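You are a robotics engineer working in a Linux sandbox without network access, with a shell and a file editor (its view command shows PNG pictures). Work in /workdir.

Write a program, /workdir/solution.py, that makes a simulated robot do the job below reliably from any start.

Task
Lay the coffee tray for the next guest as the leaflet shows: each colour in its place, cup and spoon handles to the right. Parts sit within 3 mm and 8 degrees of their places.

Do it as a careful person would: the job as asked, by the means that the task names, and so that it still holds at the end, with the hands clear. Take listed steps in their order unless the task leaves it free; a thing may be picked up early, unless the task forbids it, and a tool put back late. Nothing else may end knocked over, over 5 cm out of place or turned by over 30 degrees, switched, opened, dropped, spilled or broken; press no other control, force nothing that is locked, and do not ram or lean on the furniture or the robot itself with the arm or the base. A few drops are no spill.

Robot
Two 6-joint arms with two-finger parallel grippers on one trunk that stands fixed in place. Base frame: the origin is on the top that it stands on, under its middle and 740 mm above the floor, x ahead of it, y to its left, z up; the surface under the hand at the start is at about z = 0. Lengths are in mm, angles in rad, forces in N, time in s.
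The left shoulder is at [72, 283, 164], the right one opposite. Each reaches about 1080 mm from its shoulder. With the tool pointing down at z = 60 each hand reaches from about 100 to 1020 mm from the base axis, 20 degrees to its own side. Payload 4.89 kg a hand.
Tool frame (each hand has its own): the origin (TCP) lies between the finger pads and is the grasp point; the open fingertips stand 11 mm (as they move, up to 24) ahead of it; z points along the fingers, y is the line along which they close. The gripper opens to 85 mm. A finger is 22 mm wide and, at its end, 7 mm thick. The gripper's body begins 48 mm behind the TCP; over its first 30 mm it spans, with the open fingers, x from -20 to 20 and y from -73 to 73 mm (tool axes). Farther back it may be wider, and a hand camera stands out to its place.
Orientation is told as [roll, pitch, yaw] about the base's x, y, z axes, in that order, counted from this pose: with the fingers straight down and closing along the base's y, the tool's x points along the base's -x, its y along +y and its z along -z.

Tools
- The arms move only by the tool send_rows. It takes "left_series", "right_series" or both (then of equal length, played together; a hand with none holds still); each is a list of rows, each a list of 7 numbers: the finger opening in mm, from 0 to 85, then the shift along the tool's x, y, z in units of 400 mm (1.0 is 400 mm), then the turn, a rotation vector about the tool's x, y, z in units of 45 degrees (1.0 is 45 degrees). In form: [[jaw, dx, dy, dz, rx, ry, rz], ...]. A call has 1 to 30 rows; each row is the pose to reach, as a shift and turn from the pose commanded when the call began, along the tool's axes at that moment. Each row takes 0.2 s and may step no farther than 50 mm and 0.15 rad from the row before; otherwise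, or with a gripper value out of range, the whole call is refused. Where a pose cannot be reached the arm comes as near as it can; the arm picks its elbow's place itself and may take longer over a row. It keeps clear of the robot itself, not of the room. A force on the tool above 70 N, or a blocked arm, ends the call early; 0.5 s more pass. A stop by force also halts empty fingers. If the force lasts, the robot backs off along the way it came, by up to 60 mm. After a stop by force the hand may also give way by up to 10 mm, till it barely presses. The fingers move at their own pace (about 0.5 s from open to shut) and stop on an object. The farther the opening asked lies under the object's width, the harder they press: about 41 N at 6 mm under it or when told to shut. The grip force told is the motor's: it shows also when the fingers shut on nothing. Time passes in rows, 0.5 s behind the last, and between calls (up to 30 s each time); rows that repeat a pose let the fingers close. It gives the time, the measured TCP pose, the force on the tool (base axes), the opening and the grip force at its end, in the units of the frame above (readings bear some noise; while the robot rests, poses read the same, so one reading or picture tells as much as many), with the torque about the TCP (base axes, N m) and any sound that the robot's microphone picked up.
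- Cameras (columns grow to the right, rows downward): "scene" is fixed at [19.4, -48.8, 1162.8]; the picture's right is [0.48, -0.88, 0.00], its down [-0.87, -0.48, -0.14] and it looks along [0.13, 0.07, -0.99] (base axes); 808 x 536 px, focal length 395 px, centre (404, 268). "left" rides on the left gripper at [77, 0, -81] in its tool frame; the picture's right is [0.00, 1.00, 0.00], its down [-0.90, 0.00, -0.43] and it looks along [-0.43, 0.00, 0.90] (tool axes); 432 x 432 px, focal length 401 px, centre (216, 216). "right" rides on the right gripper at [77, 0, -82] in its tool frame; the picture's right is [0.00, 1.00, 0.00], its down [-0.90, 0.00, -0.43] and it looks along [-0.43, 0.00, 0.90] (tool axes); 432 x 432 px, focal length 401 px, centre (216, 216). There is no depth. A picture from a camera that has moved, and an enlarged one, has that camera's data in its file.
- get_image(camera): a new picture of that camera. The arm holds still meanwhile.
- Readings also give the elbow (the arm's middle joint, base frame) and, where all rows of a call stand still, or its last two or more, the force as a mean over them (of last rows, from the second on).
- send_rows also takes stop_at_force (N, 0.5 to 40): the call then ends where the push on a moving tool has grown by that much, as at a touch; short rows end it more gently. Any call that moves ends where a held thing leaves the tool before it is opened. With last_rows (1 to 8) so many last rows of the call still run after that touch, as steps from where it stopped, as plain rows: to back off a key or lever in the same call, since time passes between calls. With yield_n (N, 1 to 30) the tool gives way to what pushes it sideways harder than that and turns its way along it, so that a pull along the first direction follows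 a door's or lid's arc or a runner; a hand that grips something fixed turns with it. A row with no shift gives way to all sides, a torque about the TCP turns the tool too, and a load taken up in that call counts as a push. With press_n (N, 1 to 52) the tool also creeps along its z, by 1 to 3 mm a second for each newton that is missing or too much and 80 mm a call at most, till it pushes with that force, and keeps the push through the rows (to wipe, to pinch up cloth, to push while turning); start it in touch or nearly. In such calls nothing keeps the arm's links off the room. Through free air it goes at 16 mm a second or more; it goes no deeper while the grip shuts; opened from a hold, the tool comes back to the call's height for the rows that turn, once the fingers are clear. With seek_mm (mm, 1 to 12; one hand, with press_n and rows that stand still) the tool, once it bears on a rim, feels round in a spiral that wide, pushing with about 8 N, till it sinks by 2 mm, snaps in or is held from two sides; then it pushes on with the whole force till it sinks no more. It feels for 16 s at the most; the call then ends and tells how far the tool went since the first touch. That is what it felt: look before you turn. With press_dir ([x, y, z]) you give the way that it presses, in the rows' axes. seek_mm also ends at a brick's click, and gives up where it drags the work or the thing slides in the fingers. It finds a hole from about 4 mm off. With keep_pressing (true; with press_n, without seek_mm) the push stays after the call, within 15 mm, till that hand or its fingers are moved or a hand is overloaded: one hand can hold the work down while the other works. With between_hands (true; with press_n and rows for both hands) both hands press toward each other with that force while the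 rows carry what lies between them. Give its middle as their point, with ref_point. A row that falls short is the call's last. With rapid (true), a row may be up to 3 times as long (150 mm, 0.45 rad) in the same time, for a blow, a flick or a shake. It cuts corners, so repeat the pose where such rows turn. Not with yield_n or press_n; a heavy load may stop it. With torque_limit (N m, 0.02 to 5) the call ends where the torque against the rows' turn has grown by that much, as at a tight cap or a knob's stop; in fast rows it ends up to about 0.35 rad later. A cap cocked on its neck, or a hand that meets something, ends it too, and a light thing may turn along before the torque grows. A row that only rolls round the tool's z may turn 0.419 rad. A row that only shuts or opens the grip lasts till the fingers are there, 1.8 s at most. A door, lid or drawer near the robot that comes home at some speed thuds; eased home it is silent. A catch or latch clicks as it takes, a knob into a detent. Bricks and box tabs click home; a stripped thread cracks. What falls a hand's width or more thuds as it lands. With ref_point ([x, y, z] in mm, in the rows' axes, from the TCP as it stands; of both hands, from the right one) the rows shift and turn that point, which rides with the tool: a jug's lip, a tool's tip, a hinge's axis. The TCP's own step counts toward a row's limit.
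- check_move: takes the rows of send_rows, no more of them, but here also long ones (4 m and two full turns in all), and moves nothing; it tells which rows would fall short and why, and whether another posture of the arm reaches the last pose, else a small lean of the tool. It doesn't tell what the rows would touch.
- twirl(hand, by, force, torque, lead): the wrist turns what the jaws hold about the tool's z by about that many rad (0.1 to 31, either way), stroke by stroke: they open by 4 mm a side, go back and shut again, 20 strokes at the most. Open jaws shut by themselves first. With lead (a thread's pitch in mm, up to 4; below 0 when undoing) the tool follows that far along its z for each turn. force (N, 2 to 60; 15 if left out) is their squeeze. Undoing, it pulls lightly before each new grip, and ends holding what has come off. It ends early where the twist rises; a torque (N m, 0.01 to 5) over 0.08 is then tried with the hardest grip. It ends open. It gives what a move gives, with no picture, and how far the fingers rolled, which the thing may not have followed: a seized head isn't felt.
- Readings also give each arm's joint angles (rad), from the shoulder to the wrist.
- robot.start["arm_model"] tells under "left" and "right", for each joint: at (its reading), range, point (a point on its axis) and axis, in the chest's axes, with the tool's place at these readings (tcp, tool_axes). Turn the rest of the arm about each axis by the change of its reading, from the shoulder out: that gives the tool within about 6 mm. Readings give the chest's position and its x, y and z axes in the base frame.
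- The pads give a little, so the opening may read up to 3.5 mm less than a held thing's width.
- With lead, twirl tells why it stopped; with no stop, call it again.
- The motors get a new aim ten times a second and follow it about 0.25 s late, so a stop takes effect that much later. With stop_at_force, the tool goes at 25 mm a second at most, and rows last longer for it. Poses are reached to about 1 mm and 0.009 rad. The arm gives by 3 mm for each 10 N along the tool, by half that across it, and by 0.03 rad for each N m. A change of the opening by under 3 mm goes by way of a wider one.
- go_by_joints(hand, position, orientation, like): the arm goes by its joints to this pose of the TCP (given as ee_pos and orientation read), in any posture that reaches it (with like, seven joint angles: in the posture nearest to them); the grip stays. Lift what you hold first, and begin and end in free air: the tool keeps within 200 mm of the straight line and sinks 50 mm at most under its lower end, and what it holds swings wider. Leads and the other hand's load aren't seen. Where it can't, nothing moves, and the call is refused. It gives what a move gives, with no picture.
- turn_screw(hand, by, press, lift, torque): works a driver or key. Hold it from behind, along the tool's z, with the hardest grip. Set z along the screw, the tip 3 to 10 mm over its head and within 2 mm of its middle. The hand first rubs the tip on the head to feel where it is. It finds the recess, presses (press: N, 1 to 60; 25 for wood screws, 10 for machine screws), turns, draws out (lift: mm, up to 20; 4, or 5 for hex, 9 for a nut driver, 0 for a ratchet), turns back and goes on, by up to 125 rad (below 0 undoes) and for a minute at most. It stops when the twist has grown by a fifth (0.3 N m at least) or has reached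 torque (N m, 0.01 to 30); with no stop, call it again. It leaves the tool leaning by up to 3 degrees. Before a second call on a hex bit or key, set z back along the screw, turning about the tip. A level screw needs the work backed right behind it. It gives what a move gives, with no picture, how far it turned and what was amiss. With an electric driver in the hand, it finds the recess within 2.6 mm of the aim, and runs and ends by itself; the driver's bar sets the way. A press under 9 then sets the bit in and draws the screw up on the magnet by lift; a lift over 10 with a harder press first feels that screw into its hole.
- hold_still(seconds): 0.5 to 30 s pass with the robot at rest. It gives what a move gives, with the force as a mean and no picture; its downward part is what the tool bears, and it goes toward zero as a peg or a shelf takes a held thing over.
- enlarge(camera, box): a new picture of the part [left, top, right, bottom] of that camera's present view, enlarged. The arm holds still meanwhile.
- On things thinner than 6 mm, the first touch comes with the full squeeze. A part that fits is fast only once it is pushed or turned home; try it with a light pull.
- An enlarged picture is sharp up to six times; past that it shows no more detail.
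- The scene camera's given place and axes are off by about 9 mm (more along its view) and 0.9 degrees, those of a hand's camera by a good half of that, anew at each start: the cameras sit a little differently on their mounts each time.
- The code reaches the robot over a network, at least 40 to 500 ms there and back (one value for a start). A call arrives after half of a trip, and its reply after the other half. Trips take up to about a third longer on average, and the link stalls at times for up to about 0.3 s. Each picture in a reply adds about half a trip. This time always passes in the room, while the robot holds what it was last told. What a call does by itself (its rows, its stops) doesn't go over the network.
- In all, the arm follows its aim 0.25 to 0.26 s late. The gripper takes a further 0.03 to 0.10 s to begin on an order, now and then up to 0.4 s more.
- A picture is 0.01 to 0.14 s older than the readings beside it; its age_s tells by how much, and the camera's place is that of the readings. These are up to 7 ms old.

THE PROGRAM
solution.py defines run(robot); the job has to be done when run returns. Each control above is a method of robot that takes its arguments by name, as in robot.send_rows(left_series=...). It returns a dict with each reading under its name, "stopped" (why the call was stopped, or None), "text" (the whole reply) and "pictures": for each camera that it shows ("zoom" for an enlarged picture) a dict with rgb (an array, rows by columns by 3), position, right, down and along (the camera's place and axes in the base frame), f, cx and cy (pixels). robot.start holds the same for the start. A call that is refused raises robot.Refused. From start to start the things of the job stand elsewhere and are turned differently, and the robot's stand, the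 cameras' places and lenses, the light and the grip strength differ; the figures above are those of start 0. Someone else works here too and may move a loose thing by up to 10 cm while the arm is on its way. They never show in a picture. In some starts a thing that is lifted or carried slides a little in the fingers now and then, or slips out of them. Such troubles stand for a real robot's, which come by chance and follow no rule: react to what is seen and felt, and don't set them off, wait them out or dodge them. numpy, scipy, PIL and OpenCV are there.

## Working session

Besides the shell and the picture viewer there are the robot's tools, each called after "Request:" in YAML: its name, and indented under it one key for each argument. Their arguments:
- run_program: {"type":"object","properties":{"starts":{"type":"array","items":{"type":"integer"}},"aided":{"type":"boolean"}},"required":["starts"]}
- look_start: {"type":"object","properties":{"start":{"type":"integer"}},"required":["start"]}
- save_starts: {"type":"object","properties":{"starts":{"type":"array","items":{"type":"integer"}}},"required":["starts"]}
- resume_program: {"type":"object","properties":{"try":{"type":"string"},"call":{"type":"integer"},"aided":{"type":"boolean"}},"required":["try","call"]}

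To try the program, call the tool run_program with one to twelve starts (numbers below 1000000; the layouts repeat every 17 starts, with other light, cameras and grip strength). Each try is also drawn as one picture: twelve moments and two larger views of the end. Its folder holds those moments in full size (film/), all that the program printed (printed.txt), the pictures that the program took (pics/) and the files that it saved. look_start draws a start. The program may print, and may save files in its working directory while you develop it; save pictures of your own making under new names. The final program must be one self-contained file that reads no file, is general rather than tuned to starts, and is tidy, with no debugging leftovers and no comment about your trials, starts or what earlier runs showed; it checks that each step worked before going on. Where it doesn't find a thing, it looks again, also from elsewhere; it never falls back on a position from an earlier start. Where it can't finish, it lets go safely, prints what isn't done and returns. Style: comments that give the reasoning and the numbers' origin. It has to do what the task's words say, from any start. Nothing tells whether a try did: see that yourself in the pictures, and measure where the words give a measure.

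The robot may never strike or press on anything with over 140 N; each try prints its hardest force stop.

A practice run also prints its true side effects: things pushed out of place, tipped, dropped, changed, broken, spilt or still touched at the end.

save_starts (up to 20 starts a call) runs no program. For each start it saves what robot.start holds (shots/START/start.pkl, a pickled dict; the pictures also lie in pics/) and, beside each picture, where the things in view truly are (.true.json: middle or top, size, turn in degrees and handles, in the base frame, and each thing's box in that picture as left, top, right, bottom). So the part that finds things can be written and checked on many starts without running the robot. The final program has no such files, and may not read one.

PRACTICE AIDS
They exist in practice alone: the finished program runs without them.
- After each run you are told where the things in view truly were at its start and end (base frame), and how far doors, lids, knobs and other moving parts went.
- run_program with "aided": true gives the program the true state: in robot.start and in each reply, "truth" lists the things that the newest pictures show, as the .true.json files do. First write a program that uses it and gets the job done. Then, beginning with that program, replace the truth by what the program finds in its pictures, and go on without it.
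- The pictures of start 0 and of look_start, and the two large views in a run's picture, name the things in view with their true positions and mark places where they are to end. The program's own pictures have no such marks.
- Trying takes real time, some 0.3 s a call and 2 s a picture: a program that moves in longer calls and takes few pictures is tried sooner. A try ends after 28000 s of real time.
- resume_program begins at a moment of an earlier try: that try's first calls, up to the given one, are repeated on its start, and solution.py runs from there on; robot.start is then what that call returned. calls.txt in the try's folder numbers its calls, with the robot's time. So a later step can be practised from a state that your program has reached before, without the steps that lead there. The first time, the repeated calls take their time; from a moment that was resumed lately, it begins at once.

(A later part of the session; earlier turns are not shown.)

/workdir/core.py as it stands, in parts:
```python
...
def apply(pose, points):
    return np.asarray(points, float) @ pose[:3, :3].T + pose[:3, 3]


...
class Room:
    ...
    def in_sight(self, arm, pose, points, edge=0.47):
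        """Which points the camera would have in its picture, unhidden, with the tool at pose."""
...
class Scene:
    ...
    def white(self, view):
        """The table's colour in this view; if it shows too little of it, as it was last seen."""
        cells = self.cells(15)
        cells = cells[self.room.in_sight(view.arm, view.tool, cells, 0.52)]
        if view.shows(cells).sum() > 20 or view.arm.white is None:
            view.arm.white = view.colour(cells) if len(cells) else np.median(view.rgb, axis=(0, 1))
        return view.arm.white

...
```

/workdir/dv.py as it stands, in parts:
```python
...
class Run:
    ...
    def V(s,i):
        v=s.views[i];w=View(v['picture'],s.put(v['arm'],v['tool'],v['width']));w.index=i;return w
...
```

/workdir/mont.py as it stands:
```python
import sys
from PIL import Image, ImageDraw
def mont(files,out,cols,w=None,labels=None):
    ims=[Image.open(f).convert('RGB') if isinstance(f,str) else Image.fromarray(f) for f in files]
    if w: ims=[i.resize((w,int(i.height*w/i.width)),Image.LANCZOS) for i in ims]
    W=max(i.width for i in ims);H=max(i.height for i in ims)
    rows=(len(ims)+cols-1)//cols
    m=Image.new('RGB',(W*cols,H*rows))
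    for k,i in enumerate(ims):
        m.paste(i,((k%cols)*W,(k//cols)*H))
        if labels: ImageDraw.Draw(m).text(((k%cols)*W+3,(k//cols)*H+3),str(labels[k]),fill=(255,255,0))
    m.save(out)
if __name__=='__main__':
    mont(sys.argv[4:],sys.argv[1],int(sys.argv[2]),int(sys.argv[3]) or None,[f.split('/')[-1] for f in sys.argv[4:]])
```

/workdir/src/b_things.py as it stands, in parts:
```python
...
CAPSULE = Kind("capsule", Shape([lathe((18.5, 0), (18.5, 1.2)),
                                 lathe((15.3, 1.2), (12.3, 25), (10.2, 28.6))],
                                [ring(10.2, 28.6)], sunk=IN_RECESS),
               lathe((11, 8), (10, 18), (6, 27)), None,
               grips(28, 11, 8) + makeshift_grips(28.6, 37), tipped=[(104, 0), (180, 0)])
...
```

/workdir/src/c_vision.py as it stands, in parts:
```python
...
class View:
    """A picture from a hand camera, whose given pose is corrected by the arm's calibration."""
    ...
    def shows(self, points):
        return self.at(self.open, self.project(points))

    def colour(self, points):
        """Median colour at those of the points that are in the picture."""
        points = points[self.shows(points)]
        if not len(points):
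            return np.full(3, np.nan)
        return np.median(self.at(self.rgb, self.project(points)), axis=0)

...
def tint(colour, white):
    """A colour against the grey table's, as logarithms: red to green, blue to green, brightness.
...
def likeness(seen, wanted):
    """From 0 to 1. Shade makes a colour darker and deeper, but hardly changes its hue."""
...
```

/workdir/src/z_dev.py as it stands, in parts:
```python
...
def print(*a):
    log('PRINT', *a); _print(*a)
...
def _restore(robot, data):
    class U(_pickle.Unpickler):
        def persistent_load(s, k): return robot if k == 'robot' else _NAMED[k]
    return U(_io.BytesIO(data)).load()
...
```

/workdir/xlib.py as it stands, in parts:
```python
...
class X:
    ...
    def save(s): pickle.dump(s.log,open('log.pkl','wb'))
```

```bash
cd /workdir && cat dv.py && sed -n 1,550p src/c_vision.py
```

```text
import pickle,time,glob,sys,os
import numpy as np
from core import *
import core
from mont import mont
np.set_printoptions(precision=2, suppress=True, linewidth=170)
class R: pass
class Run:
    def __init__(s,d):
        s.d=d;s.L=pickle.load(open(d+'/log.pkl','rb'));r=R();r.start=s.L['start'] if 'left' in s.L['start'].get('pictures',{}) and 'arm_model' in s.L['start'] else pickle.load(open('shots/%d/start.pkl'%(int(d.split('start')[-1])%17),'rb'));s.robot=r
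        s.arms={n:Arm(r,n) for n in('left','right')};s.views=s.L['views'];s.calls=s.L['calls']
        s.mount={};s.tray={}
        for v in s.views:
            s.mount[v['arm']]=v['mount']
            if v['tray'] is not None: s.tray[v['arm']]=v['tray']
        for n,m in s.mount.items(): s.arms[n].mount=m
    def put(s,name,tool,width=85):
        a=s.arms[name];a.pose=a.aim=tool;a.width=width;a.tray=s.tray.get(name);return a
    def V(s,i):
        v=s.views[i];w=View(v['picture'],s.put(v['arm'],v['tool'],v['width']));w.index=i;return w
    def idx(s,caller,arm=None): return [i for i,v in enumerate(s.views) if caller in v['caller'] and arm in(None,v['arm'])]
def draw(view,items,scale=1):
    im=cv2.resize(view.rgb.astype(np.uint8),None,fx=scale,fy=scale,interpolation=cv2.INTER_CUBIC)
    for shape,pose,label in items:
        pts,_=outline(shape,pose,view)
        px=(view.project(apply(pose,pts))+.5)*scale
        for q in px: cv2.circle(im,(int(q[0]),int(q[1])),0 if scale<2 else 1,(255,255,0),-1)
        if label and len(px): cv2.putText(im,label,(int(px[:,0].min()),int(px[:,1].min())-3),0,.4,(255,255,0))
    return im
# ------------------------------------------------------------------------------------- vision

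# China and steel stand out from wood most in blue.
PALENESS = unit(np.array([0.1, 0.6, 1.0]))


def camera_frame(picture):
    pose = frame(picture["position"])
    left, _, right = np.linalg.svd(np.c_[picture["right"], picture["down"], picture["along"]])
    pose[:3, :3] = left @ right
    return pose


class View:
    """A picture from a hand camera, whose given pose is corrected by the arm's calibration."""

    def __init__(self, picture, arm):
        self.arm, self.tool = arm, arm.pose
        self.rgb = picture["rgb"].astype(np.float32)
        self.given = camera_frame(picture)
        self.f = picture["f"]
        self.centre = np.array([picture["cx"], picture["cy"]]) - 0.5
        self.size = np.array(self.rgb.shape[1::-1])
        # The square root evens out the contrast of edges in light and dark places.
        self.tones = 16 * np.sqrt(self.rgb + 4)
        self._measure_edges()
        self.open = self._open_pixels(arm.width)

    @property
    def pose(self):
        return self.given @ self.arm.mount

    def project(self, points, pose=None):
        local = apply(inv(self.pose if pose is None else pose), points)
        return local[..., :2] / np.maximum(local[..., 2:], 1) * self.f + self.centre

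    def pixel_size(self, point):
        return norm(point - self.pose[:3, 3]) / self.f

    def footprint(self):
        """The point of the table in the picture's middle, and how far the picture reaches from it."""
        far = -self.pose[2, 3] / self.pose[2, 2]
        return apply(self.pose, (0, 0, far)), (0.62 * far,) * 2

    def _measure_edges(self):
        """Per pixel, as complex numbers of length 0 to 1: the way in which it gets darker, and,
        with the angle doubled, the way in which any colour changes."""
        dx = ndimage.gaussian_filter(self.tones, (1, 1, 0), order=(0, 1, 0))
        dy = ndimage.gaussian_filter(self.tones, (1, 1, 0), order=(1, 0, 0))
        gradient = dx + 1j * dy
        power = (abs(gradient) ** 2).sum(-1)
        # Most of any picture is plain, so the median tells the grain.
        self.grain = np.sqrt(np.median(power))
        power += (2 + 2 * self.grain) ** 2
        self.darkening = (-gradient @ PALENESS / np.sqrt(power)).astype(np.complex64)
        self.flow = ((gradient ** 2).sum(-1) / power).astype(np.complex64)

    def _open_pixels(self, width):
        """The pixels that the hand's own fingers leave free."""
        free = np.ones(self.rgb.shape[:2], np.uint8)
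        lead = tip_lead(width)
        for side in (-1, 1):
            finger = np.vstack([oblong(12, 4.7, lead + 1, (0, side * (width / 2 + 3.5))),
                                oblong(14, 14, -30, (0, side * (width / 2 + 13)))])
            corners = self.project(apply(self.tool, finger)).round().astype(np.int32)
            cv2.fillConvexPoly(free, cv2.convexHull(corners), 0)
        return cv2.erode(free, np.ones((5, 5), np.uint8), borderValue=0) > 0

    def hide(self, shape, pose, margin):
        """Leave the pixels of a thing, and so many mm round it, out of what is measured next."""
        covered = np.zeros(self.open.shape, np.uint8)
        for hull in shape.hulls:
            if (apply(inv(self.pose) @ pose, hull)[:, 2] > 30).all():
                corners = self.project(apply(pose, hull)).round().astype(np.int32)
                cv2.fillConvexPoly(covered, cv2.convexHull(corners), 1)
        size = 2 * int(margin / self.pixel_size(pose[:3, 3])) + 1
        self.open = self.open & (cv2.dilate(covered, np.ones((size, size), np.uint8)) == 0)

    def at(self, image, pixels):
        index = np.clip(np.rint(pixels).astype(int), 0, self.size - 1)
        return image[index[..., 1], index[..., 0]]

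    def shows(self, points):
        return self.at(self.open, self.project(points))

    def colour(self, points):
        """Median colour at those of the points that are in the picture."""
        points = points[self.shows(points)]
        if not len(points):
            return np.full(3, np.nan)
        return np.median(self.at(self.rgb, self.project(points)), axis=0)

    def find_edges(self, pixels, normals, reach, darkening=False):
        """Distance along each normal to the strongest edge within reach, and its strength."""
        steps = np.arange(-reach - 2, reach + 2.25, 0.5)
        line = (pixels[:, None] + normals[:, None] * steps[:, None]).astype(np.float32)
        tones = cv2.remap(self.tones, line[..., 0], line[..., 1], cv2.INTER_LINEAR,
                          borderMode=cv2.BORDER_REPLICATE)
        slope = 2 * ndimage.gaussian_filter1d(tones, 1.5, axis=1, order=1)
        strength = -slope @ PALENESS if darkening else norm(slope, axis=-1)
        peaks = np.zeros_like(strength)
        peaks[:, 1:-1] = strength[:, 1:-1] * ((strength[:, 1:-1] >= strength[:, :-2])
                                              & (strength[:, 1:-1] > strength[:, 2:]))
        best = (peaks * np.exp(-(steps / reach) ** 2 / 2))[:, 3:-3].argmax(1) + 3
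        rows = np.arange(len(best))
        before, peak, after = (strength[rows, best + k] for k in (-1, 0, 1))
        between = np.clip((before - after) / np.minimum(before - 2 * peak + after, -1e-6), -1, 1)
        return steps[best] + between / 4, peaks[rows, best]


def along_polygon(corners, pixels, spacing):
    """Evenly spaced points of a closed polygon, with the outward normals of its picture."""
    sides = np.roll(pixels, -1, 0) - pixels
    lengths = norm(sides, axis=1)
    ends = np.cumsum(lengths)
    spacing = max(spacing, ends[-1] / 500)
    run = np.arange(min(spacing, ends[-1]) / 2, ends[-1], spacing)
    side = np.searchsorted(ends, run)
    share = 1 - (ends[side] - run) / lengths[side]
    points = corners[side] + share[:, None] * (np.roll(corners, -1, 0) - corners)[side]
    turning = np.sign((pixels[:, 0] * sides[:, 1] - pixels[:, 1] * sides[:, 0]).sum())
    return points, turning * unit(sides[side, ::-1] * (1, -1))


def outline(shape, pose, view, spacing=4.0):
    """Points (in the thing's frame) on the edges that the view should show, and their normals."""
    camera = inv(pose) @ view.pose
    hulls = []
    for piece in shape.hulls:
        pixels = view.project(piece, camera)
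        corners = cv2.convexHull(pixels.astype(np.float32), returnPoints=False)[:, 0]
        hulls.append((piece[corners], pixels[corners]))
    hidden_to = shape.sunk.get(round(pose[2, 3], 1), -np.inf) if upright(pose) else -np.inf
    found = []
    for index, (corners, pixels) in enumerate(hulls):
        points, normals = along_polygon(corners, pixels, spacing)
        outside = view.project(points, camera) + 0.5 * normals
        bare = apply(pose, points)[:, 2] > hidden_to
        for _, other in hulls[:index] + hulls[index + 1:]:
            sides, rays = np.roll(other, -1, 0) - other, outside[:, None] - other
            bare &= (sides[:, 0] * rays[..., 1] - sides[:, 1] * rays[..., 0] < 0).any(1)
        found.append((points[bare], normals[bare]))
    for faces, outward in ((shape.faces, 1), (shape.holes, -1)):
        for face in faces:
            if shape.pale or camera[2, 3] > face[0, 2]:
                points, normals = along_polygon(face, view.project(face, camera), spacing)
                found.append((points, outward * normals))
    return np.vstack([f[0] for f in found]), np.vstack([f[1] for f in found])


def scores_of(view, shape, pose, shifts, spacing=4.0, share=0.7):
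    """How well the picture's edges follow the outline at each shift: near 1 on it, 0 off it.

    An outline of which less than `share` is in sight must not score fully on its few points.
    """
    points, normals = outline(shape, pose, view, spacing)
    pixels = view.project(apply(pose, points) + shifts[:, None])
    ways = normals[:, 0] - 1j * normals[:, 1]
    if shape.pale:
        match = (view.at(view.darkening, pixels) * ways).real
        match *= abs(match)
    else:
        match = (view.at(view.flow, pixels) * ways ** 2).real
    # Points of a rare direction weigh more, or any straight edge would pass for a long thing.
    weights = ((normals @ normals.T) ** 16).sum(1) ** -0.5
    seen = view.at(view.open, pixels) * weights
    return (match * seen).sum(-1) / np.maximum(seen.sum(-1), share * weights.sum() + 1e-6)


def score_of(view, shape, pose, share=0.7):
    return float(scores_of(view, shape, pose, np.zeros((1, 3)), share=share)[0])


def search(view, shape, poses, middle, half, least):
    """Slide the poses over the table within `half` of `middle`; good fits as (score, pose).

    An outline changes with the line of sight, so it is drawn anew for each tile.
    """
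    reach = np.vstack(shape.hulls + shape.faces)
    spacing = max(4.0, np.ptp(reach, axis=0).max() / view.pixel_size(middle) / 12)
    step = 1.5 * view.pixel_size(middle)
    tiles = np.ceil(np.array(half) / (40 * step)).astype(int)
    tile = np.array(half) / tiles
    shifts = grid(*(np.arange(-h, h, step) for h in tile))
    hits = []
    for centre in middle + grid(*(h * (2 * np.arange(n) + 1 - n) for h, n in zip(tile, tiles))):
        centre[2] = 0
        inside = shifts[view.shows(centre + shifts + apply(poses[0], reach.mean(0)) * (0, 0, 1))]
        for pose in poses if len(inside) else ():
            pose = shifted(pose, centre)
            # A sparse outline weeds out most places before the whole one is tried.
            rough = scores_of(view, shape, pose, inside, 3 * spacing)
            likely = inside[np.argsort(-rough)[:min(150, (rough > 0.6 * least).sum())]]
            hits += [(score, shifted(pose, shift)) for score, shift
                     in zip(scores_of(view, shape, pose, likely, spacing), likely) if score > least]
    best = []
    for score, pose in sorted(hits, key=lambda hit: -hit[0]):
        if all(norm(pose[:2, 3] - other[:2, 3]) > 12 for _, other in best):
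            best.append((score, pose))
    return best


def fit_edges(model, spread, reaches):
    """Parameters (starting from 0) that draw a model onto the edges of pictures.

    model(parameters) gives per picture (view, place, normals, darkening), where place(parameters)
    are the pixels of its outline points. spread is how far each parameter is expected to be off.
    """
    spread = np.asarray(spread, float)
    values = np.zeros(len(spread))
    for reach in reaches:
        slopes, misses = [], []
        for view, place, normals, darkening in model(values):
            pixels = place(values)
            offset, strength = view.find_edges(pixels, normals, reach, darkening)
            good = view.at(view.open, pixels) & (strength > 2 + 2 * view.grain)
            slopes.append(np.stack([((place(values + 1e-3 * change) - pixels) * normals).sum(1)
                                    for change in np.diag(spread)], 1)[good] / 1e-3)
            misses.append(offset[good])
        slopes, misses = np.vstack(slopes), np.concatenate(misses)
        # Reweighted least squares: edges that belong to something else lose their say.
        change = np.zeros(len(spread))
        for scale in np.geomspace(reach, max(reach / 5, 0.5), 6):
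            weights = 1 / (1 + ((misses - slopes @ change) / scale) ** 2) ** 2
            change = np.linalg.solve(slopes.T @ (slopes * weights[:, None]) + np.eye(len(spread)),
                                     slopes.T @ (weights * misses) - values / spread)
        values = values + change * spread
    return values


def refine(views, shape, pose, moves, reaches=(5, 3, 2), share=0.7):
    """(score, pose) after correcting a pose by the given moves to fit the views' edges.

    moves is (axes, spread): a frame, and the expected error of a shift along and a turn about its
    x, y and z axes, 0 for what cannot change.
    """
    axes, spread = moves[0], np.array(moves[1], float)
    free, back = spread > 0, inv(axes) @ pose

    def posed(values):
        change = np.zeros(6)
        change[free] = values
        return axes @ frame(change[:3], *change[:2:-1]) @ back

    def model(values):
        for view in views:
            points, normals = outline(shape, posed(values), view)
            yield (view, lambda v, view=view, points=points: view.project(apply(posed(v), points)),
                   normals, shape.pale)

    pose = posed(fit_edges(model, spread[free], reaches))
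    return np.mean([score_of(view, shape, pose, share) for view in views]), pose


def on_table(pose, turning=True):
    """The moves of a thing that rests on a level surface."""
    return frame(pose[:3, 3]), (5, 5, 0, 0, 0, 0.1 if turning else 0)


def tint(colour, white):
    """A colour against the grey table's, as logarithms: red to green, blue to green, brightness.

    The pedestal keeps a channel that is nearly black from swaying the result.
    """
    logs = np.log((colour / white + 0.2) / 1.2)
    return np.array([logs[0] - logs[1], logs[2] - logs[1], logs.mean()])


def likeness(seen, wanted):
    """From 0 to 1. Shade makes a colour darker and deeper, but hardly changes its hue."""
    chroma = complex(*wanted[:2])
    miss = (complex(*seen[:2]) - chroma) * np.exp(-1j * np.angle(chroma))
    lighter = seen[2] - wanted[2]
    spreads = np.array([0.12, 0.13, 0.42]) + abs(chroma) * np.array(
        [0.6 if miss.real > 0 else 0.25, 0.1, 0 if lighter > 0 else 0.4])
    return np.nan_to_num(np.exp(-norm((miss.real, miss.imag, lighter) / spreads) ** 2 / 2))


def best_of(fits):
    return max(fits, key=lambda fit: fit[0])


def handle_contrast(view, cup):
    """How much paler the top of a cup's handle is than what lies to either side of it."""
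    strips = apply(cup, grid(np.arange(31, 44), (-6, -4.5, -2, 0, 2, 4.5, 6), 49)).reshape(-1, 7, 3)
    tones = view.at(view.tones, view.project(strips)) @ PALENESS
    beside = np.maximum(tones[:, :2].mean(1), tones[:, 5:].mean(1))
    return ((tones[:, 2:5].mean(1) - beside) * view.shows(strips).all(1)).mean()


def sharpen(view, kind, pose):
    """(score, pose) of a resting part, from a rough sighting in a view from above."""
    if kind is not CUP or not upright(pose):
        turn_shows = not (kind.round and upright(pose))
        return refine([view], kind.shape, pose, on_table(pose, turn_shows), (3, 2))
    pose = refine([view], CUP_RIM, pose, on_table(pose, False), (3, 2))[1]
    pose = max((pose @ frame(yaw=yaw) for yaw in np.radians(np.arange(0, 360, 2))),
               key=lambda pose: handle_contrast(view, pose))
    score, pose = refine([view], CUP_TOP, pose, on_table(pose), (3, 2))
    return max(score, score_of(view, CUP.shape, pose)), pose


def locate(view, kind, pose, within, from_above=True):
    """(score, pose) of a resting part that is expected within so many mm of a pose.

    Only a view from above shows where a cup's handle points.
    """
    cup = kind is CUP and upright(pose)
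    start = shifted(pose, -pose[:3, 3] * (1, 1, 0))
    turns = (0,) if kind.round or cup else (0, -0.04, 0.04, -0.08, 0.08)
    hits = search(view, CUP_RIM if cup and from_above else kind.shape,
                  [frame(yaw=turn) @ start for turn in turns], pose[:3, 3], (within, within), 0.25)
    if not hits:
        return 0.0, pose
    if cup and not from_above:
        return refine([view], kind.shape, hits[0][1], on_table(hits[0][1], False), (3, 2))
    return sharpen(view, kind, hits[0][1])


def resting_poses(kind, pixel, level, more=()):
    """For each way in which a part can rest on a level: its poses at all turns, 3 pixels apart."""
    groups = []
    for pitch, roll in np.radians([(0, 0), *kind.tipped, *more]):
        pose = frame(pitch=pitch, roll=roll) @ frame(-kind.middle)
        pose = above(pose, level - apply(pose, kind.points)[:, 2].min())
        span = np.pi if kind is PACKET else 2 * np.pi
        step = span if kind.round and abs(np.cos(pitch)) > 0.99 else 3 * pixel / kind.radius
        groups.append([frame(yaw=yaw) @ pose for yaw in np.arange(0, span, step)])
    return groups


def sight_line(view, kind, pose):
    """The shift along the view's line of sight that lifts a part by 1 mm, and its lowest height."""
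    ray = view.pose[:3, 3] - apply(pose, kind.middle)
    return ray / ray[2], apply(pose, kind.points)[:, 2].min()


def stray_guesses(top, side, kind, middle):
    """Rough poses of a part near a point: one or two for each way in which it can rest."""
    def in_both(hit):
        sight, lowest = sight_line(top, kind, hit[1])
        rises = np.outer(np.arange(-3, 60, 1.0) - lowest, sight)
        return hit[0] + scores_of(side, kind.shape, hit[1], rises, 6.0).max()

    # Close up, its size in the picture depends on whether it lies low, or on the holder or pegs.
    for level in (TRAY_TOP / 2, PEG_TOP):
        for poses in resting_poses(kind, top.pixel_size(middle), level):
            # A squarish outline also fits a quarter turn off, and along the tray's straight edges.
            hits = [hit for quarter in np.array_split(poses, min(4, len(poses)))
                    for hit in search(top, kind.shape, quarter, middle, (30, 30), 0.2)[:3]]
            if hits:
                first, second = best_of(hits), max(hits, key=in_both)
                yield first[1]
                if second is not first:
                    yield second[1]


def locate_stray(top, side, kind, middle):
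    """(score, pose) of a part that lies anyhow near a point, from two views of it."""
    views, fits, leaning = [top, side], [], []
    near = grid(*[np.arange(-6, 6.1, 1.0)] * 2)
    for pose in stray_guesses(top, side, kind, middle):
        # The first view leaves open how far along its line of sight the part is.
        centre, (sight, lowest) = apply(pose, kind.middle), sight_line(top, kind, pose)
        seats = (kind.waiting, kind.floor) if upright(pose) else ()
        for level in {0.0, TRAY_TOP, HOLDER_TOP, *seats}:
            flat = shifted(pose, sight * (level - lowest))
            fits.append(refine(views, kind.shape, flat, on_table(flat), (6, 4, 2)))
        # It may also lean on something.
        rises = np.outer(np.arange(-3, 60, 1.0) - lowest, sight)
        for tilt in itertools.product(np.arange(-0.6, 0.61, 0.15), repeat=2):
            tilted = frame(centre, 0, *tilt) @ shifted(pose, -centre)
            first = scores_of(top, kind.shape, tilted, near, 6.0)
            tilted = shifted(tilted, near[first.argmax()])
            second = scores_of(side, kind.shape, tilted, rises, 6.0)
            leaning.append((first.max() + second.max(), shifted(tilted, rises[second.argmax()])))
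    for _, pose in sorted(leaning, key=lambda fit: -fit[0])[:10]:
        score, pose = refine(views, kind.shape, pose,
                             (frame(apply(pose, kind.middle)), (3, 3, 3, 0.1, 0.1, 0.1)), (6, 4, 3, 2))
        # More freedom always fits a little better, so it is believed only on clear evidence.
        fits.append((score - 0.08, pose))
    fits = [fit for fit in fits if apply(fit[1], kind.points)[:, 2].min() > -6]     # not in the table
    score, pose = best_of(fits + [(0.0, frame(middle))])
    log("     stray", ["%.2f t%.0f z%.0f" % (s, np.degrees(tilt_of(p)), apply(p, kind.points)[:, 2].min()) for s, p in sorted(fits, key=lambda f: -f[0])[:4]])
    if kind is CUP and tilt_of(pose) < 0.01:
        pose = sharpen(top, kind, pose)[1]
    return score, read_packet(views, pose) if kind is PACKET else pose


def upended(kind, pose):
    return pose @ frame((0, 0, 2 * kind.middle[2]), pitch=np.pi)


def shows_inside(view, pot):
    """Whether the pot shows its white inside; its foot and lid have half as much red as green."""
    red, green, _ = view.colour(apply(pot, ring(12, 43.6)))
    return red + 20 > 0.75 * (green + 20)


def shows_print(view, milk):
    """Whether a milk pot's top shows its name; light and shade alone vary by less than a tenth."""
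    pixels = view.project(apply(milk, grid(*[np.arange(-9, 10)] * 2, 28.6)))
    dark, light = np.percentile(view.at(view.tones, pixels)[:, 1], (8, 75))
    return dark < 0.88 * light


def read_packet(views, pose):
    """Of the four poses with a packet's outline, the one with its print upright.

    Both faces bear the name between 38 and 50 mm up, and nothing as far from the top.
    """
    def ink(pose):
        spreads = []
        for view in views:
            face = 4.5 * np.sign((inv(pose) @ view.pose)[1, 3])
            band = grid(np.arange(-22, 23), np.arange(40, 49), face)[:, (0, 2, 1)]
            spreads.append(view.at(view.tones, view.project(apply(pose, band))).std(0).sum())
        return sum(spreads)

    pose = max(pose, upended(PACKET, pose), key=ink)
    # The face that is up will be the one toward the guest, where there is room for the hand.
    turned = pose @ frame(yaw=np.pi)
    return min(pose, turned, key=lambda pose: pose[1, 0] if upright(pose) else pose[2, 1])


def locate_in_hand(view, kind, held):
    """(score, pose in the tool's frame) of a gripped part.

    Between flat pads it can slide down and turn about the line along which they close.
    """
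    pads = view.tool @ frame((0, 0, tip_lead(view.arm.width) - 10))
    pads = pads @ frame(pitch=np.arctan2(-pads[2, 0], -pads[2, 2]))     # z now points down

    def fit(pose, spread, reaches=(3, 2)):
        return refine([view], kind.shape, pose, (pads, spread), reaches, 0.4)

    def best_slide(pose, across):
        slides = np.array([(x, 0, z) for x in across for z in np.arange(-4, 22, 0.5)])
        shifts = slides @ pads[:3, :3].T
        scores = scores_of(view, kind.shape, pose, shifts, 6.0, 0.4) - abs(slides) @ (0.01, 0, 0.004)
        return scores.max(), shifted(pose, shifts[scores.argmax()])

    pose = fit(view.tool @ held, (0.1, 0.5, 0.1, 0, 0, 0), (4, 2))[1]
    slid = fit(best_slide(pose, [0])[1], (0.3, 0.3, 1, 0, 0, 0))
    options = []
    for turn in np.radians(np.arange(-60, 61, 3)):
        score, turned = best_slide(pads @ frame(pitch=turn) @ inv(pads) @ pose, np.arange(-8, 8.1, 0.8))
        options.append((score - 0.15 * abs(turn), turned))
    turned = fit(best_of(options)[1], (0.7, 0.3, 0.7, 0, 0.03, 0))
    log("     in hand", *["%.2f %s %.1f |" % (s, (p - view.tool @ held)[:3, 3].round(1), np.degrees(rotvec(inv(view.tool) @ p @ inv(held)))[1]) for s, p in (slid, turned)])
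    # A turn has to show clearly: the freer fit always scores a little higher, and wanders by a few
    # mm along the line of sight.
    score, pose = turned if turned[0] > slid[0] + 0.17 and distance(turned[1], slid[1]) > 6 else slid
    return score, inv(view.tool) @ pose


def tray_edges(tray, view):
    """The tray's sharpest edges, with normals that point from light to dark.

    A recess shows its pale floor: bounded by the rim on the camera's side, and by the foot of the
    wall on the far side.
    """
    camera = inv(tray) @ view.pose
    found = []
    for seat, radius in RECESSES:
        rim = ring(radius, TRAY_TOP, seat)
        near = (rim[:, :2] - seat) @ unit(camera[:2, 3] - seat) / radius
        rim[near < 0, 2] = SEAT_FLOOR
        flat = view.project(ring(radius, TRAY_TOP, seat), camera)
        sides = np.roll(flat, -1, 0) - np.roll(flat, 1, 0)
        normals = unit(sides[:, ::-1] * (1, -1))
        normals *= np.sign((normals * (flat - flat.mean(0))).sum(1, keepdims=True))
        found.append((rim[abs(near) > 0.3], normals[abs(near) > 0.3]))
    # The slots and the tray itself are dark; the wooden holder and pegs are light.
    dark = Shape([block(*TRAY_HALF, 0, TRAY_RIM - 0.5)],
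                 [oblong(*SLOT_HALF, HOLDER_TOP, slot) for slot in SLOTS])
    light = Shape([], [oblong(*HOLDER_HALF, HOLDER_TOP, SLOTS[1])]
                  + [oblong(2.7, 2.8, PEG_TOP, peg) for peg in PEGS])
    for shape, spacing, sign in ((dark, 8.0, -1), (light, 6.0, 1)):
        points, normals = outline(shape, tray, view, spacing)
        found.append((points, sign * normals))
    return np.vstack([f[0] for f in found]), np.vstack([f[1] for f in found])


def calibrate(views, tray):
    """Solve for the camera's mount and the tray's pose together, from views at several turns."""
    arm = views[0].arm
    # The mount is off by about 5 mm and half a degree, and the tray was seen through it.
    spread = np.array([6] * 3 + [0.01] * 3 + [15, 15, 0.03])

    def unpack(values):
        return frame(values[:3], *values[3:6]), tray @ frame((*values[6:8], 0), values[8])

    def pixels(view, points, values):
        mount, pose = unpack(values)
        return view.project(apply(pose, points), view.given @ mount)

    # Edges can be followed only from near by, so first each view tells where it shows the tray.
    arm.mount, marks = np.eye(4), []
    for view in views:
        shifts = grid(*[np.arange(-45, 45, 1.5 * view.pixel_size(tray[:3, 3]))] * 2)
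        # In batches, to keep the arrays small.
        sparse = np.concatenate([scores_of(view, TRAY, tray, batch, 30.0, 0.2)
                                 for batch in np.array_split(shifts, 12)])
        shifts = shifts[np.argsort(-sparse)[:200]]
        pose = shifted(tray, shifts[scores_of(view, TRAY, tray, shifts, 10.0, 0.2).argmax()])
        pose = refine([view], TRAY, pose, on_table(pose))[1]
        points = grid(np.arange(-100, 101, 50), np.arange(-150, 151, 50), TRAY_TOP)
        points = points[view.shows(apply(pose, points))]
        marks.append((view, points, view.project(apply(pose, points))))

    def misses(values):
        # Each view's measure is good to about 3 pixels.
        return np.concatenate([values / spread] + [(pixels(view, points, values) - seen).ravel() / 3
                                                   for view, points, seen in marks])

    rough = least_squares(misses, 0 * spread, x_scale=spread, loss="soft_l1").x

    def model(values):
        arm.mount, pose = unpack(rough + values)
        for view in views:
            points, normals = tray_edges(pose, view)
            yield (view, lambda v, view=view, points=points: pixels(view, points, rough + v),
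                   normals, True)

    arm.mount, tray = unpack(rough + fit_edges(model, spread, (6, 4, 3, 2)))
    return tray, min(tray_match(tray, view) for view in views)


def follow_tray(tray, view, spread):
    """The tray's pose as this view shows it, if it is about `spread` mm off at most."""
    def posed(values):
        return tray @ frame((*values[:2], 0), values[2])

    def model(values):
        points, normals = tray_edges(posed(values), view)
        return [(view, lambda v: view.project(apply(posed(v), points)), normals, True)]

    return posed(fit_edges(model, (spread, spread, spread / 200), (3 + 3 * spread, 3, 2)))


def tray_match(tray, view):
    """The share of the tray's visible edges that lie within 0.8 mm of where they should."""
    points, normals = tray_edges(tray, view)
    points = apply(tray, points)
    pixels = view.project(points)
    offset, strength = view.find_edges(pixels, normals, 4, darkening=True)
    seen = view.at(view.open, pixels)
    close = abs(offset) < 0.8 * view.f / norm(points - view.pose[:3, 3], axis=1)
    return (close & (strength > 3) & seen).sum() / max(seen.sum(), 10)
```

```bash
cd /workdir && sed -n 1,60p runs/037_start168/dev.txt | cut -c1-170; grep -n "laid capsule 2" runs/037_start168/dev.txt | cut -c1-170
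```

```text
  12.4 tray 0.72 [250.91  42.73   0.  ]
  45.6 right 6 0.9 [255.79  40.6    0.  ] -0.0008 [-1.53  4.86 -4.76] [ 0.95 -1.74  4.68]
  52.1 leaflet 0.98 0.97 [507.63  27.02   0.  ]
  52.1 tea packet [ 0.31 -1.3  -0.11]
  52.1 tea packet [-0.62 -0.69 -0.49]
  52.1 tea packet [ 1.17 -0.13 -0.5 ]
  52.1 capsule [ 0.48  0.64 -0.39]
  52.1 capsule [-0.47  0.41 -0.36]
  52.1 capsule [ 0.7  -0.73 -0.36]
  52.1 capsule [ 0.11 -0.05 -0.93]
  91.7 left 6 0.96 [255.74  40.07   0.  ] -0.0008 [-6.9  -2.6   8.84] [ 0.91 -3.83 12.33]
  99.2    zoom 16 spoon 0.85 [193.2  312.49] []
  99.2    seen 15 spoon 0.85 [193.2  312.49]
  99.2    seen 15 cup 0.84 [198.12 428.59]
  99.2    seen 15 sugar pot 0.83 [444.96 381.66]
  99.2    seen 15 cup 0.78 [315.54 314.54]
  99.2    zoom 17 milk pot 0.35 [197.6  425.66] [('cup', 0.68)]
  99.2    zoom 18 lid 0.32 [443.21 381.83] [('sugar pot', 0.8)]
  99.2    zoom 19 lid 0.29 [466.04 381.71] [('sugar pot', 0.79)]
  99.2    zoom 20 milk pot 0.2 [446.35 383.67] [('sugar pot', 0.79)]
  99.2    zoom 21 spoon 0.21 [224.84 424.54] []
  99.2    zoom 22 lid 0.22 [198.55 434.72] [('cup', 0.68)]
  99.2    zoom 23 lid 0.16 [328.04 309.72] [('cup', 0.72)]
 112.8    seen 24 lid 0.77 [ 42.34 283.18]
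 112.8    zoom 25 spoon 0.24 [121.74  -9.7 ] []
 112.8    zoom 26 spoon 0.26 [121.64 -27.36] []
 112.8    zoom 27 spoon 0.25 [121.62 -27.11] []
 112.8    zoom 28 spoon 0.09 [136.14 294.73] []
 112.8    zoom 29 spoon 0.31 [157.45 311.89] []
 125.3    zoom 31 spoon 0.29 [157.12 268.88] []
 136.7    seen 32 capsule 0.91 [ 400.54 -319.1 ]
 136.7    seen 32 capsule 0.84 [ 376.3  -423.99]
 136.7    seen 32 tea packet 0.8 [ 322.59 -289.35]
 136.7    seen 32 capsule 0.76 [ 461.61 -251.1 ]
 136.7    seen 32 tea packet 0.72 [ 232.72 -289.37]
 136.7    seen 32 tea packet 0.68 [ 276.95 -289.27]
 136.7    zoom 33 spoon 0.3 [ 626.   -437.23] []
 136.7    zoom 34 spoon 0.28 [ 625.87 -465.76] []
 136.7    zoom 35 spoon 0.28 [ 625.92 -477.39] []
 136.7    zoom 36 milk pot 0.15 [ 161.11 -265.65] []
 136.7    zoom 37 spoon 0.27 [ 626.11 -401.75] []
 136.7    zoom 38 spoon 0.29 [ 625.95 -420.21] []
 136.7    zoom 39 spoon 0.25 [ 339.25 -302.67] [('tea packet', 0.87)]
 136.7    zoom 40 spoon 0.25 [ 223.52 -304.88] [('tea packet', 0.78)]
 136.7    zoom 41 spoon 0.27 [ 625.86 -497.37] []
 150.3    seen 42 capsule 0.84 [ 159.84 -259.86]
 150.3    seen 42 milk pot 0.84 [  71.19 -209.41]
 150.3    seen 42 milk pot 0.82 [  85.36 -282.42]
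 150.3    zoom 43 spoon 0.14 [131.65  -5.79] []
 150.3    zoom 44 spoon 0.23 [128.99  18.48] []
 150.3    zoom 45 spoon 0.22 [ 107.88 -321.45] []
 150.3    zoom 46 spoon 0.12 [131.86 -24.51] []
 150.3    zoom 47 spoon 0.15 [ 207.75 -301.64] []
 161.7    zoom 49 spoon 0.17 [ 321.32 -312.7 ] [('tea packet', 0.86)]
 161.7    zoom 50 spoon 0.18 [ 255.98 -321.85] []
 161.7    zoom 51 spoon 0.26 [ 456.55 -293.47] []
 161.7    zoom 52 spoon 0.22 [ 336.3  -302.67] [('tea packet', 0.86)]
 161.7    zoom 53 spoon 0.19 [ 335.54 -289.74] [('tea packet', 0.86)]
 188.6    zoom 56 spoon 0.23 [ 368.67 -465.26] []
 197.6    zoom 58 spoon 0.21 [139.66 -57.98] []
155: 691.3   laid capsule 2 99 0.95 0.0 [ 0.4  -0.63] -0.0 TRUE-est [-0.2 -0.4  0.2] yaw  tilt 0
157: 694.4   laid capsule 2 100 0.86 0.12 [-0.55 -0.67] -0.0 TRUE-est [ 0.7 -0.4  0.2] yaw  tilt 0
402:2432.2   laid capsule 2 233 0.95 0.84 [-0.23 -0.28] -0.0 TRUE-est [ 0.4 -0.8  0.2] yaw  tilt 0
```

```bash
cd /workdir && cat > t73.py <<'E'
from dv import *
r=Run('runs/037_start168')
ims=[]
for i in (99,100,101,102,233,148):
    v=r.V(i); print(i,r.views[i]['arm'],r.views[i]['caller'][-3:])
    ims.append(v.rgb.astype(np.uint8))
from PIL import Image
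Image.fromarray(np.vstack([np.hstack(ims[:3]),np.hstack(ims[3:])])).save('v/c168.png')
E
python3 t73.py
```

```text
   0.0 PRINT 99 left ['look_at', 'look_from', 'look']
99 left ['look_at', 'look_from', 'look']
   0.0 PRINT 100 left ['look_at', 'look_from', 'look']
100 left ['look_at', 'look_from', 'look']
   0.0 PRINT 101 left ['look_at', 'look_from', 'look']
101 left ['look_at', 'look_from', 'look']
   0.0 PRINT 102 left ['look_at', 'look_from', 'look']
102 left ['look_at', 'look_from', 'look']
   0.0 PRINT 233 left ['look_at', 'look_from', 'look']
233 left ['look_at', 'look_from', 'look']
   0.0 PRINT 148 right ['look_at', 'look_from', 'look']
148 right ['look_at', 'look_from', 'look']
```

View /workdir/v/c168.png

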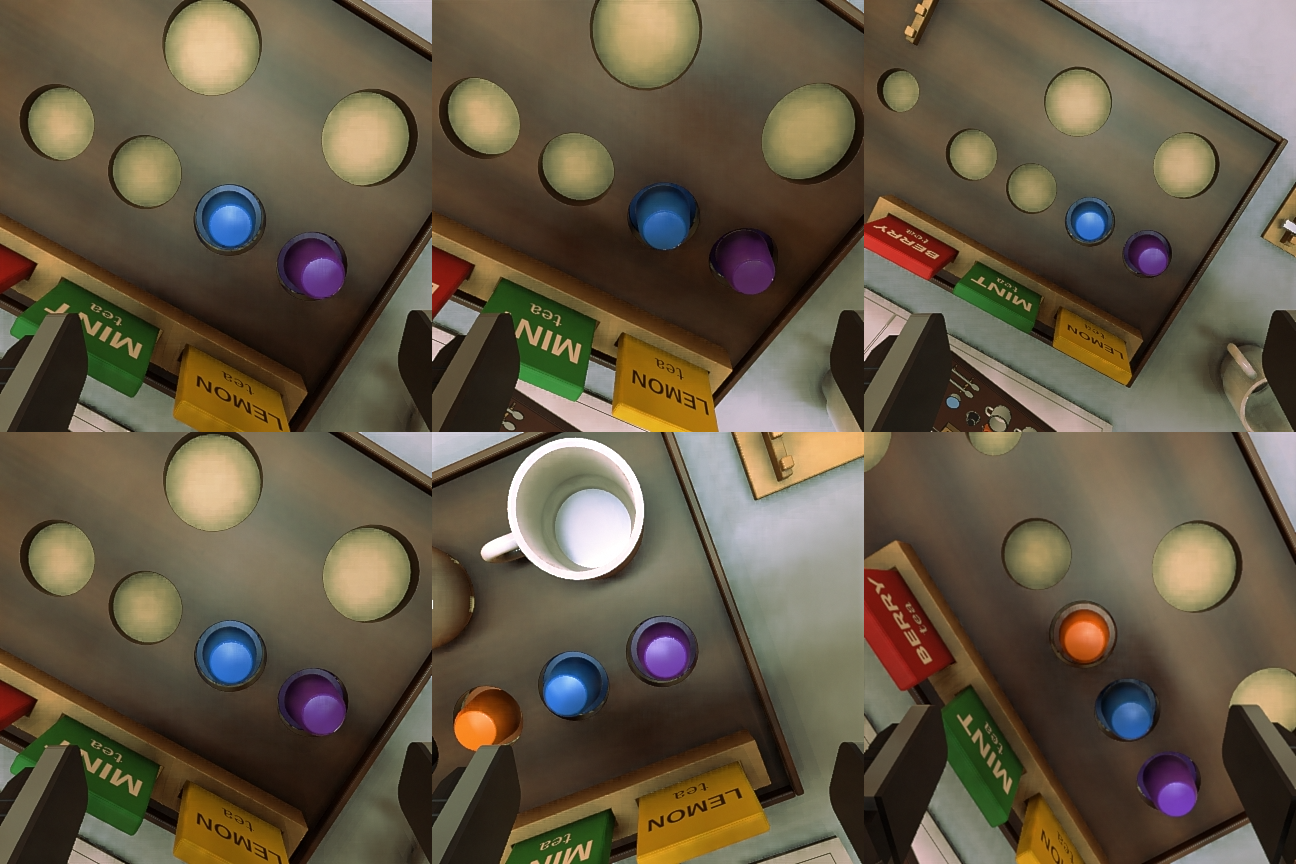

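```bash
cd /workdir && cat > t73.py <<'E'
from dv import *
import pickle
r=Run('runs/037_start168')
print(sorted(r.L['states']))
rob=r.robot
job=core._restore(rob,r.L['states'][218])
print([ (p.name,None if p.sort.tint is None else np.round(p.sort.tint,2)) for p in job.places])
place=[p for p in job.places if p.name=='capsule 2'][0]
for i in range(88,104):
    d=r.views[i]
    arm=[a for a in job.arms if a.name==d['arm']][0]
    arm.pose=arm.aim=d['tool'];arm.width=d['width']
    other=[a for a in job.arms if a is not arm][0]
    job.arm=arm
    v=View(d['picture'],arm)
    cells=job.cells(15); cells=cells[job.room.in_sight(arm,v.tool,cells,.52)]
    w=job.white(v)
    goal=job.goal(place)
    c=v.colour(apply(goal,CAPSULE.patch))
    print(i,d['arm'],d['caller'][-4:],v.shows(cells).sum(),w,c,tint(c,w),[round(float(likeness(tint(c,w),p.sort.tint)),2) for p in job.places if p.sort.kind is CAPSULE])
E
python3 t73.py 2>&1 | cut -c1-250
```

```text
   0.0 PRINT [139, 160, 179, 198, 218, 471, 495, 516, 535, 636, 658, 729, 753, 775, 794, 813, 837, 904]
[139, 160, 179, 198, 218, 471, 495, 516, 535, 636, 658, 729, 753, 775, 794, 813, 837, 904]
   0.0 PRINT [('tea packet 1', array([ 0.31, -1.3 , -0.11], dtype=float32)), ('tea packet 2', array([-0.62, -0.69, -0.49], dtype=float32)), ('tea packet 3', array([ 1.17, -0.13, -0.5 ], dtype=float32)), ('capsule 1', array([ 0.48,  0.64, -0.39], dtyp
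[('tea packet 1', array([ 0.31, -1.3 , -0.11], dtype=float32)), ('tea packet 2', array([-0.62, -0.69, -0.49], dtype=float32)), ('tea packet 3', array([ 1.17, -0.13, -0.5 ], dtype=float32)), ('capsule 1', array([ 0.48,  0.64, -0.39], dtype=float32)), 
   0.0 PRINT 88 right ['look_for', 'look_at', 'look_from', 'look'] 268 [121. 121. 103.] [nan nan nan] [nan nan nan] [0.0, 0.0, 0.0, 0.0]
88 right ['look_for', 'look_at', 'look_from', 'look'] 268 [121. 121. 103.] [nan nan nan] [nan nan nan] [0.0, 0.0, 0.0, 0.0]
   0.0 PRINT 89 right ['hunt', 'notice', 'enlarge', 'look'] 54 [115.5 116.  101.5] [nan nan nan] [nan nan nan] [0.0, 0.0, 0.0, 0.0]
89 right ['hunt', 'notice', 'enlarge', 'look'] 54 [115.5 116.  101.5] [nan nan nan] [nan nan nan] [0.0, 0.0, 0.0, 0.0]
   0.0 PRINT 90 right ['examine', 'look_at', 'look_from', 'look'] 192 [111.5 112.   91. ] [nan nan nan] [nan nan nan] [0.0, 0.0, 0.0, 0.0]
90 right ['examine', 'look_at', 'look_from', 'look'] 192 [111.5 112.   91. ] [nan nan nan] [nan nan nan] [0.0, 0.0, 0.0, 0.0]
   0.0 PRINT 91 right ['hunt', 'examine', 'look_from', 'look'] 168 [122.  124.5 105.5] [nan nan nan] [nan nan nan] [0.0, 0.0, 0.0, 0.0]
91 right ['hunt', 'examine', 'look_from', 'look'] 168 [122.  124.5 105.5] [nan nan nan] [nan nan nan] [0.0, 0.0, 0.0, 0.0]
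   0.0 PRINT 92 left ['lay', 'attempt', 'close_in', 'look'] 0 [139. 142. 128.] [nan nan nan] [nan nan nan] [0.0, 0.0, 0.0, 0.0]
92 left ['lay', 'attempt', 'close_in', 'look'] 0 [139. 142. 128.] [nan nan nan] [nan nan nan] [0.0, 0.0, 0.0, 0.0]
   0.0 PRINT 93 left ['look_for', 'look_at', 'look_from', 'look'] 100 [136.  136.5 110.5] [nan nan nan] [nan nan nan] [0.0, 0.0, 0.0, 0.0]
93 left ['look_for', 'look_at', 'look_from', 'look'] 100 [136.  136.5 110.5] [nan nan nan] [nan nan nan] [0.0, 0.0, 0.0, 0.0]
   0.0 PRINT 94 left ['hunt', 'notice', 'enlarge', 'look'] 21 [116. 117.  95.] [nan nan nan] [nan nan nan] [0.0, 0.0, 0.0, 0.0]
94 left ['hunt', 'notice', 'enlarge', 'look'] 21 [116. 117.  95.] [nan nan nan] [nan nan nan] [0.0, 0.0, 0.0, 0.0]
   0.0 PRINT 95 left ['examine', 'look_at', 'look_from', 'look'] 45 [144. 143. 134.] [nan nan nan] [nan nan nan] [0.0, 0.0, 0.0, 0.0]
95 left ['examine', 'look_at', 'look_from', 'look'] 45 [144. 143. 134.] [nan nan nan] [nan nan nan] [0.0, 0.0, 0.0, 0.0]
   0.0 PRINT 96 left ['hunt', 'examine', 'look_from', 'look'] 103 [160. 159. 150.] [nan nan nan] [nan nan nan] [0.0, 0.0, 0.0, 0.0]
96 left ['hunt', 'examine', 'look_from', 'look'] 103 [160. 159. 150.] [nan nan nan] [nan nan nan] [0.0, 0.0, 0.0, 0.0]
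   0.0 PRINT 97 left ['lay', 'attempt', 'close_in', 'look'] 0 [160. 159. 150.] [nan nan nan] [nan nan nan] [0.0, 0.0, 0.0, 0.0]
97 left ['lay', 'attempt', 'close_in', 'look'] 0 [160. 159. 150.] [nan nan nan] [nan nan nan] [0.0, 0.0, 0.0, 0.0]
   0.0 PRINT 98 left ['lay', 'attempt', 'insert', 'look'] 87 [106.  98. 102.] [45.5 76.  56. ] [-0.44 -0.26 -0.44] [0.0, 0.01, 0.0, 0.0]
98 left ['lay', 'attempt', 'insert', 'look'] 87 [106.  98. 102.] [45.5 76.  56. ] [-0.44 -0.26 -0.44] [0.0, 0.01, 0.0, 0.0]
   0.0 PRINT 99 left ['inspect', 'look_at', 'look_from', 'look'] 26 [91.  89.  27.5] [ 46.  109.  196.5] [-0.7   1.64  0.48] [0.0, 0.0, 0.0, 0.0]
99 left ['inspect', 'look_at', 'look_from', 'look'] 26 [91.  89.  27.5] [ 46.  109.  196.5] [-0.7   1.64  0.48] [0.0, 0.0, 0.0, 0.0]
   0.0 PRINT 100 left ['inspect', 'look_at', 'look_from', 'look'] 46 [151.5 115.5  45. ] [ 38.  80. 124.] [-0.68  1.2  -0.12] [0.0, 0.02, 0.0, 0.0]
100 left ['inspect', 'look_at', 'look_from', 'look'] 46 [151.5 115.5  45. ] [ 38.  80. 124.] [-0.68  1.2  -0.12] [0.0, 0.02, 0.0, 0.0]
   0.0 PRINT 101 left ['look_for', 'look_at', 'look_from', 'look'] 116 [129.  122.  104.5] [ 47. 109. 198.] [-0.66  0.65 -0.1 ] [0.0, 0.65, 0.0, 0.0]
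101 left ['look_for', 'look_at', 'look_from', 'look'] 116 [129.  122.  104.5] [ 47. 109. 198.] [-0.66  0.65 -0.1 ] [0.0, 0.65, 0.0, 0.0]
   0.0 PRINT 102 left ['examine', 'look_at', 'look_from', 'look'] 24 [79.5 81.5 26. ] [ 45. 107. 193.] [-0.68  1.62  0.54] [0.0, 0.0, 0.0, 0.0]
102 left ['examine', 'look_at', 'look_from', 'look'] 24 [79.5 81.5 26. ] [ 45. 107. 193.] [-0.68  1.62  0.54] [0.0, 0.0, 0.0, 0.0]
   0.0 PRINT 103 left ['hunt', 'examine', 'look_from', 'look'] 150 [130.  114.5  78. ] [ 38.  80. 119.] [-0.6   0.65 -0.27] [0.0, 0.75, 0.0, 0.0]
103 left ['hunt', 'examine', 'look_from', 'look'] 150 [130.  114.5  78. ] [ 38.  80. 119.] [-0.6   0.65 -0.27] [0.0, 0.75, 0.0, 0.0]
```

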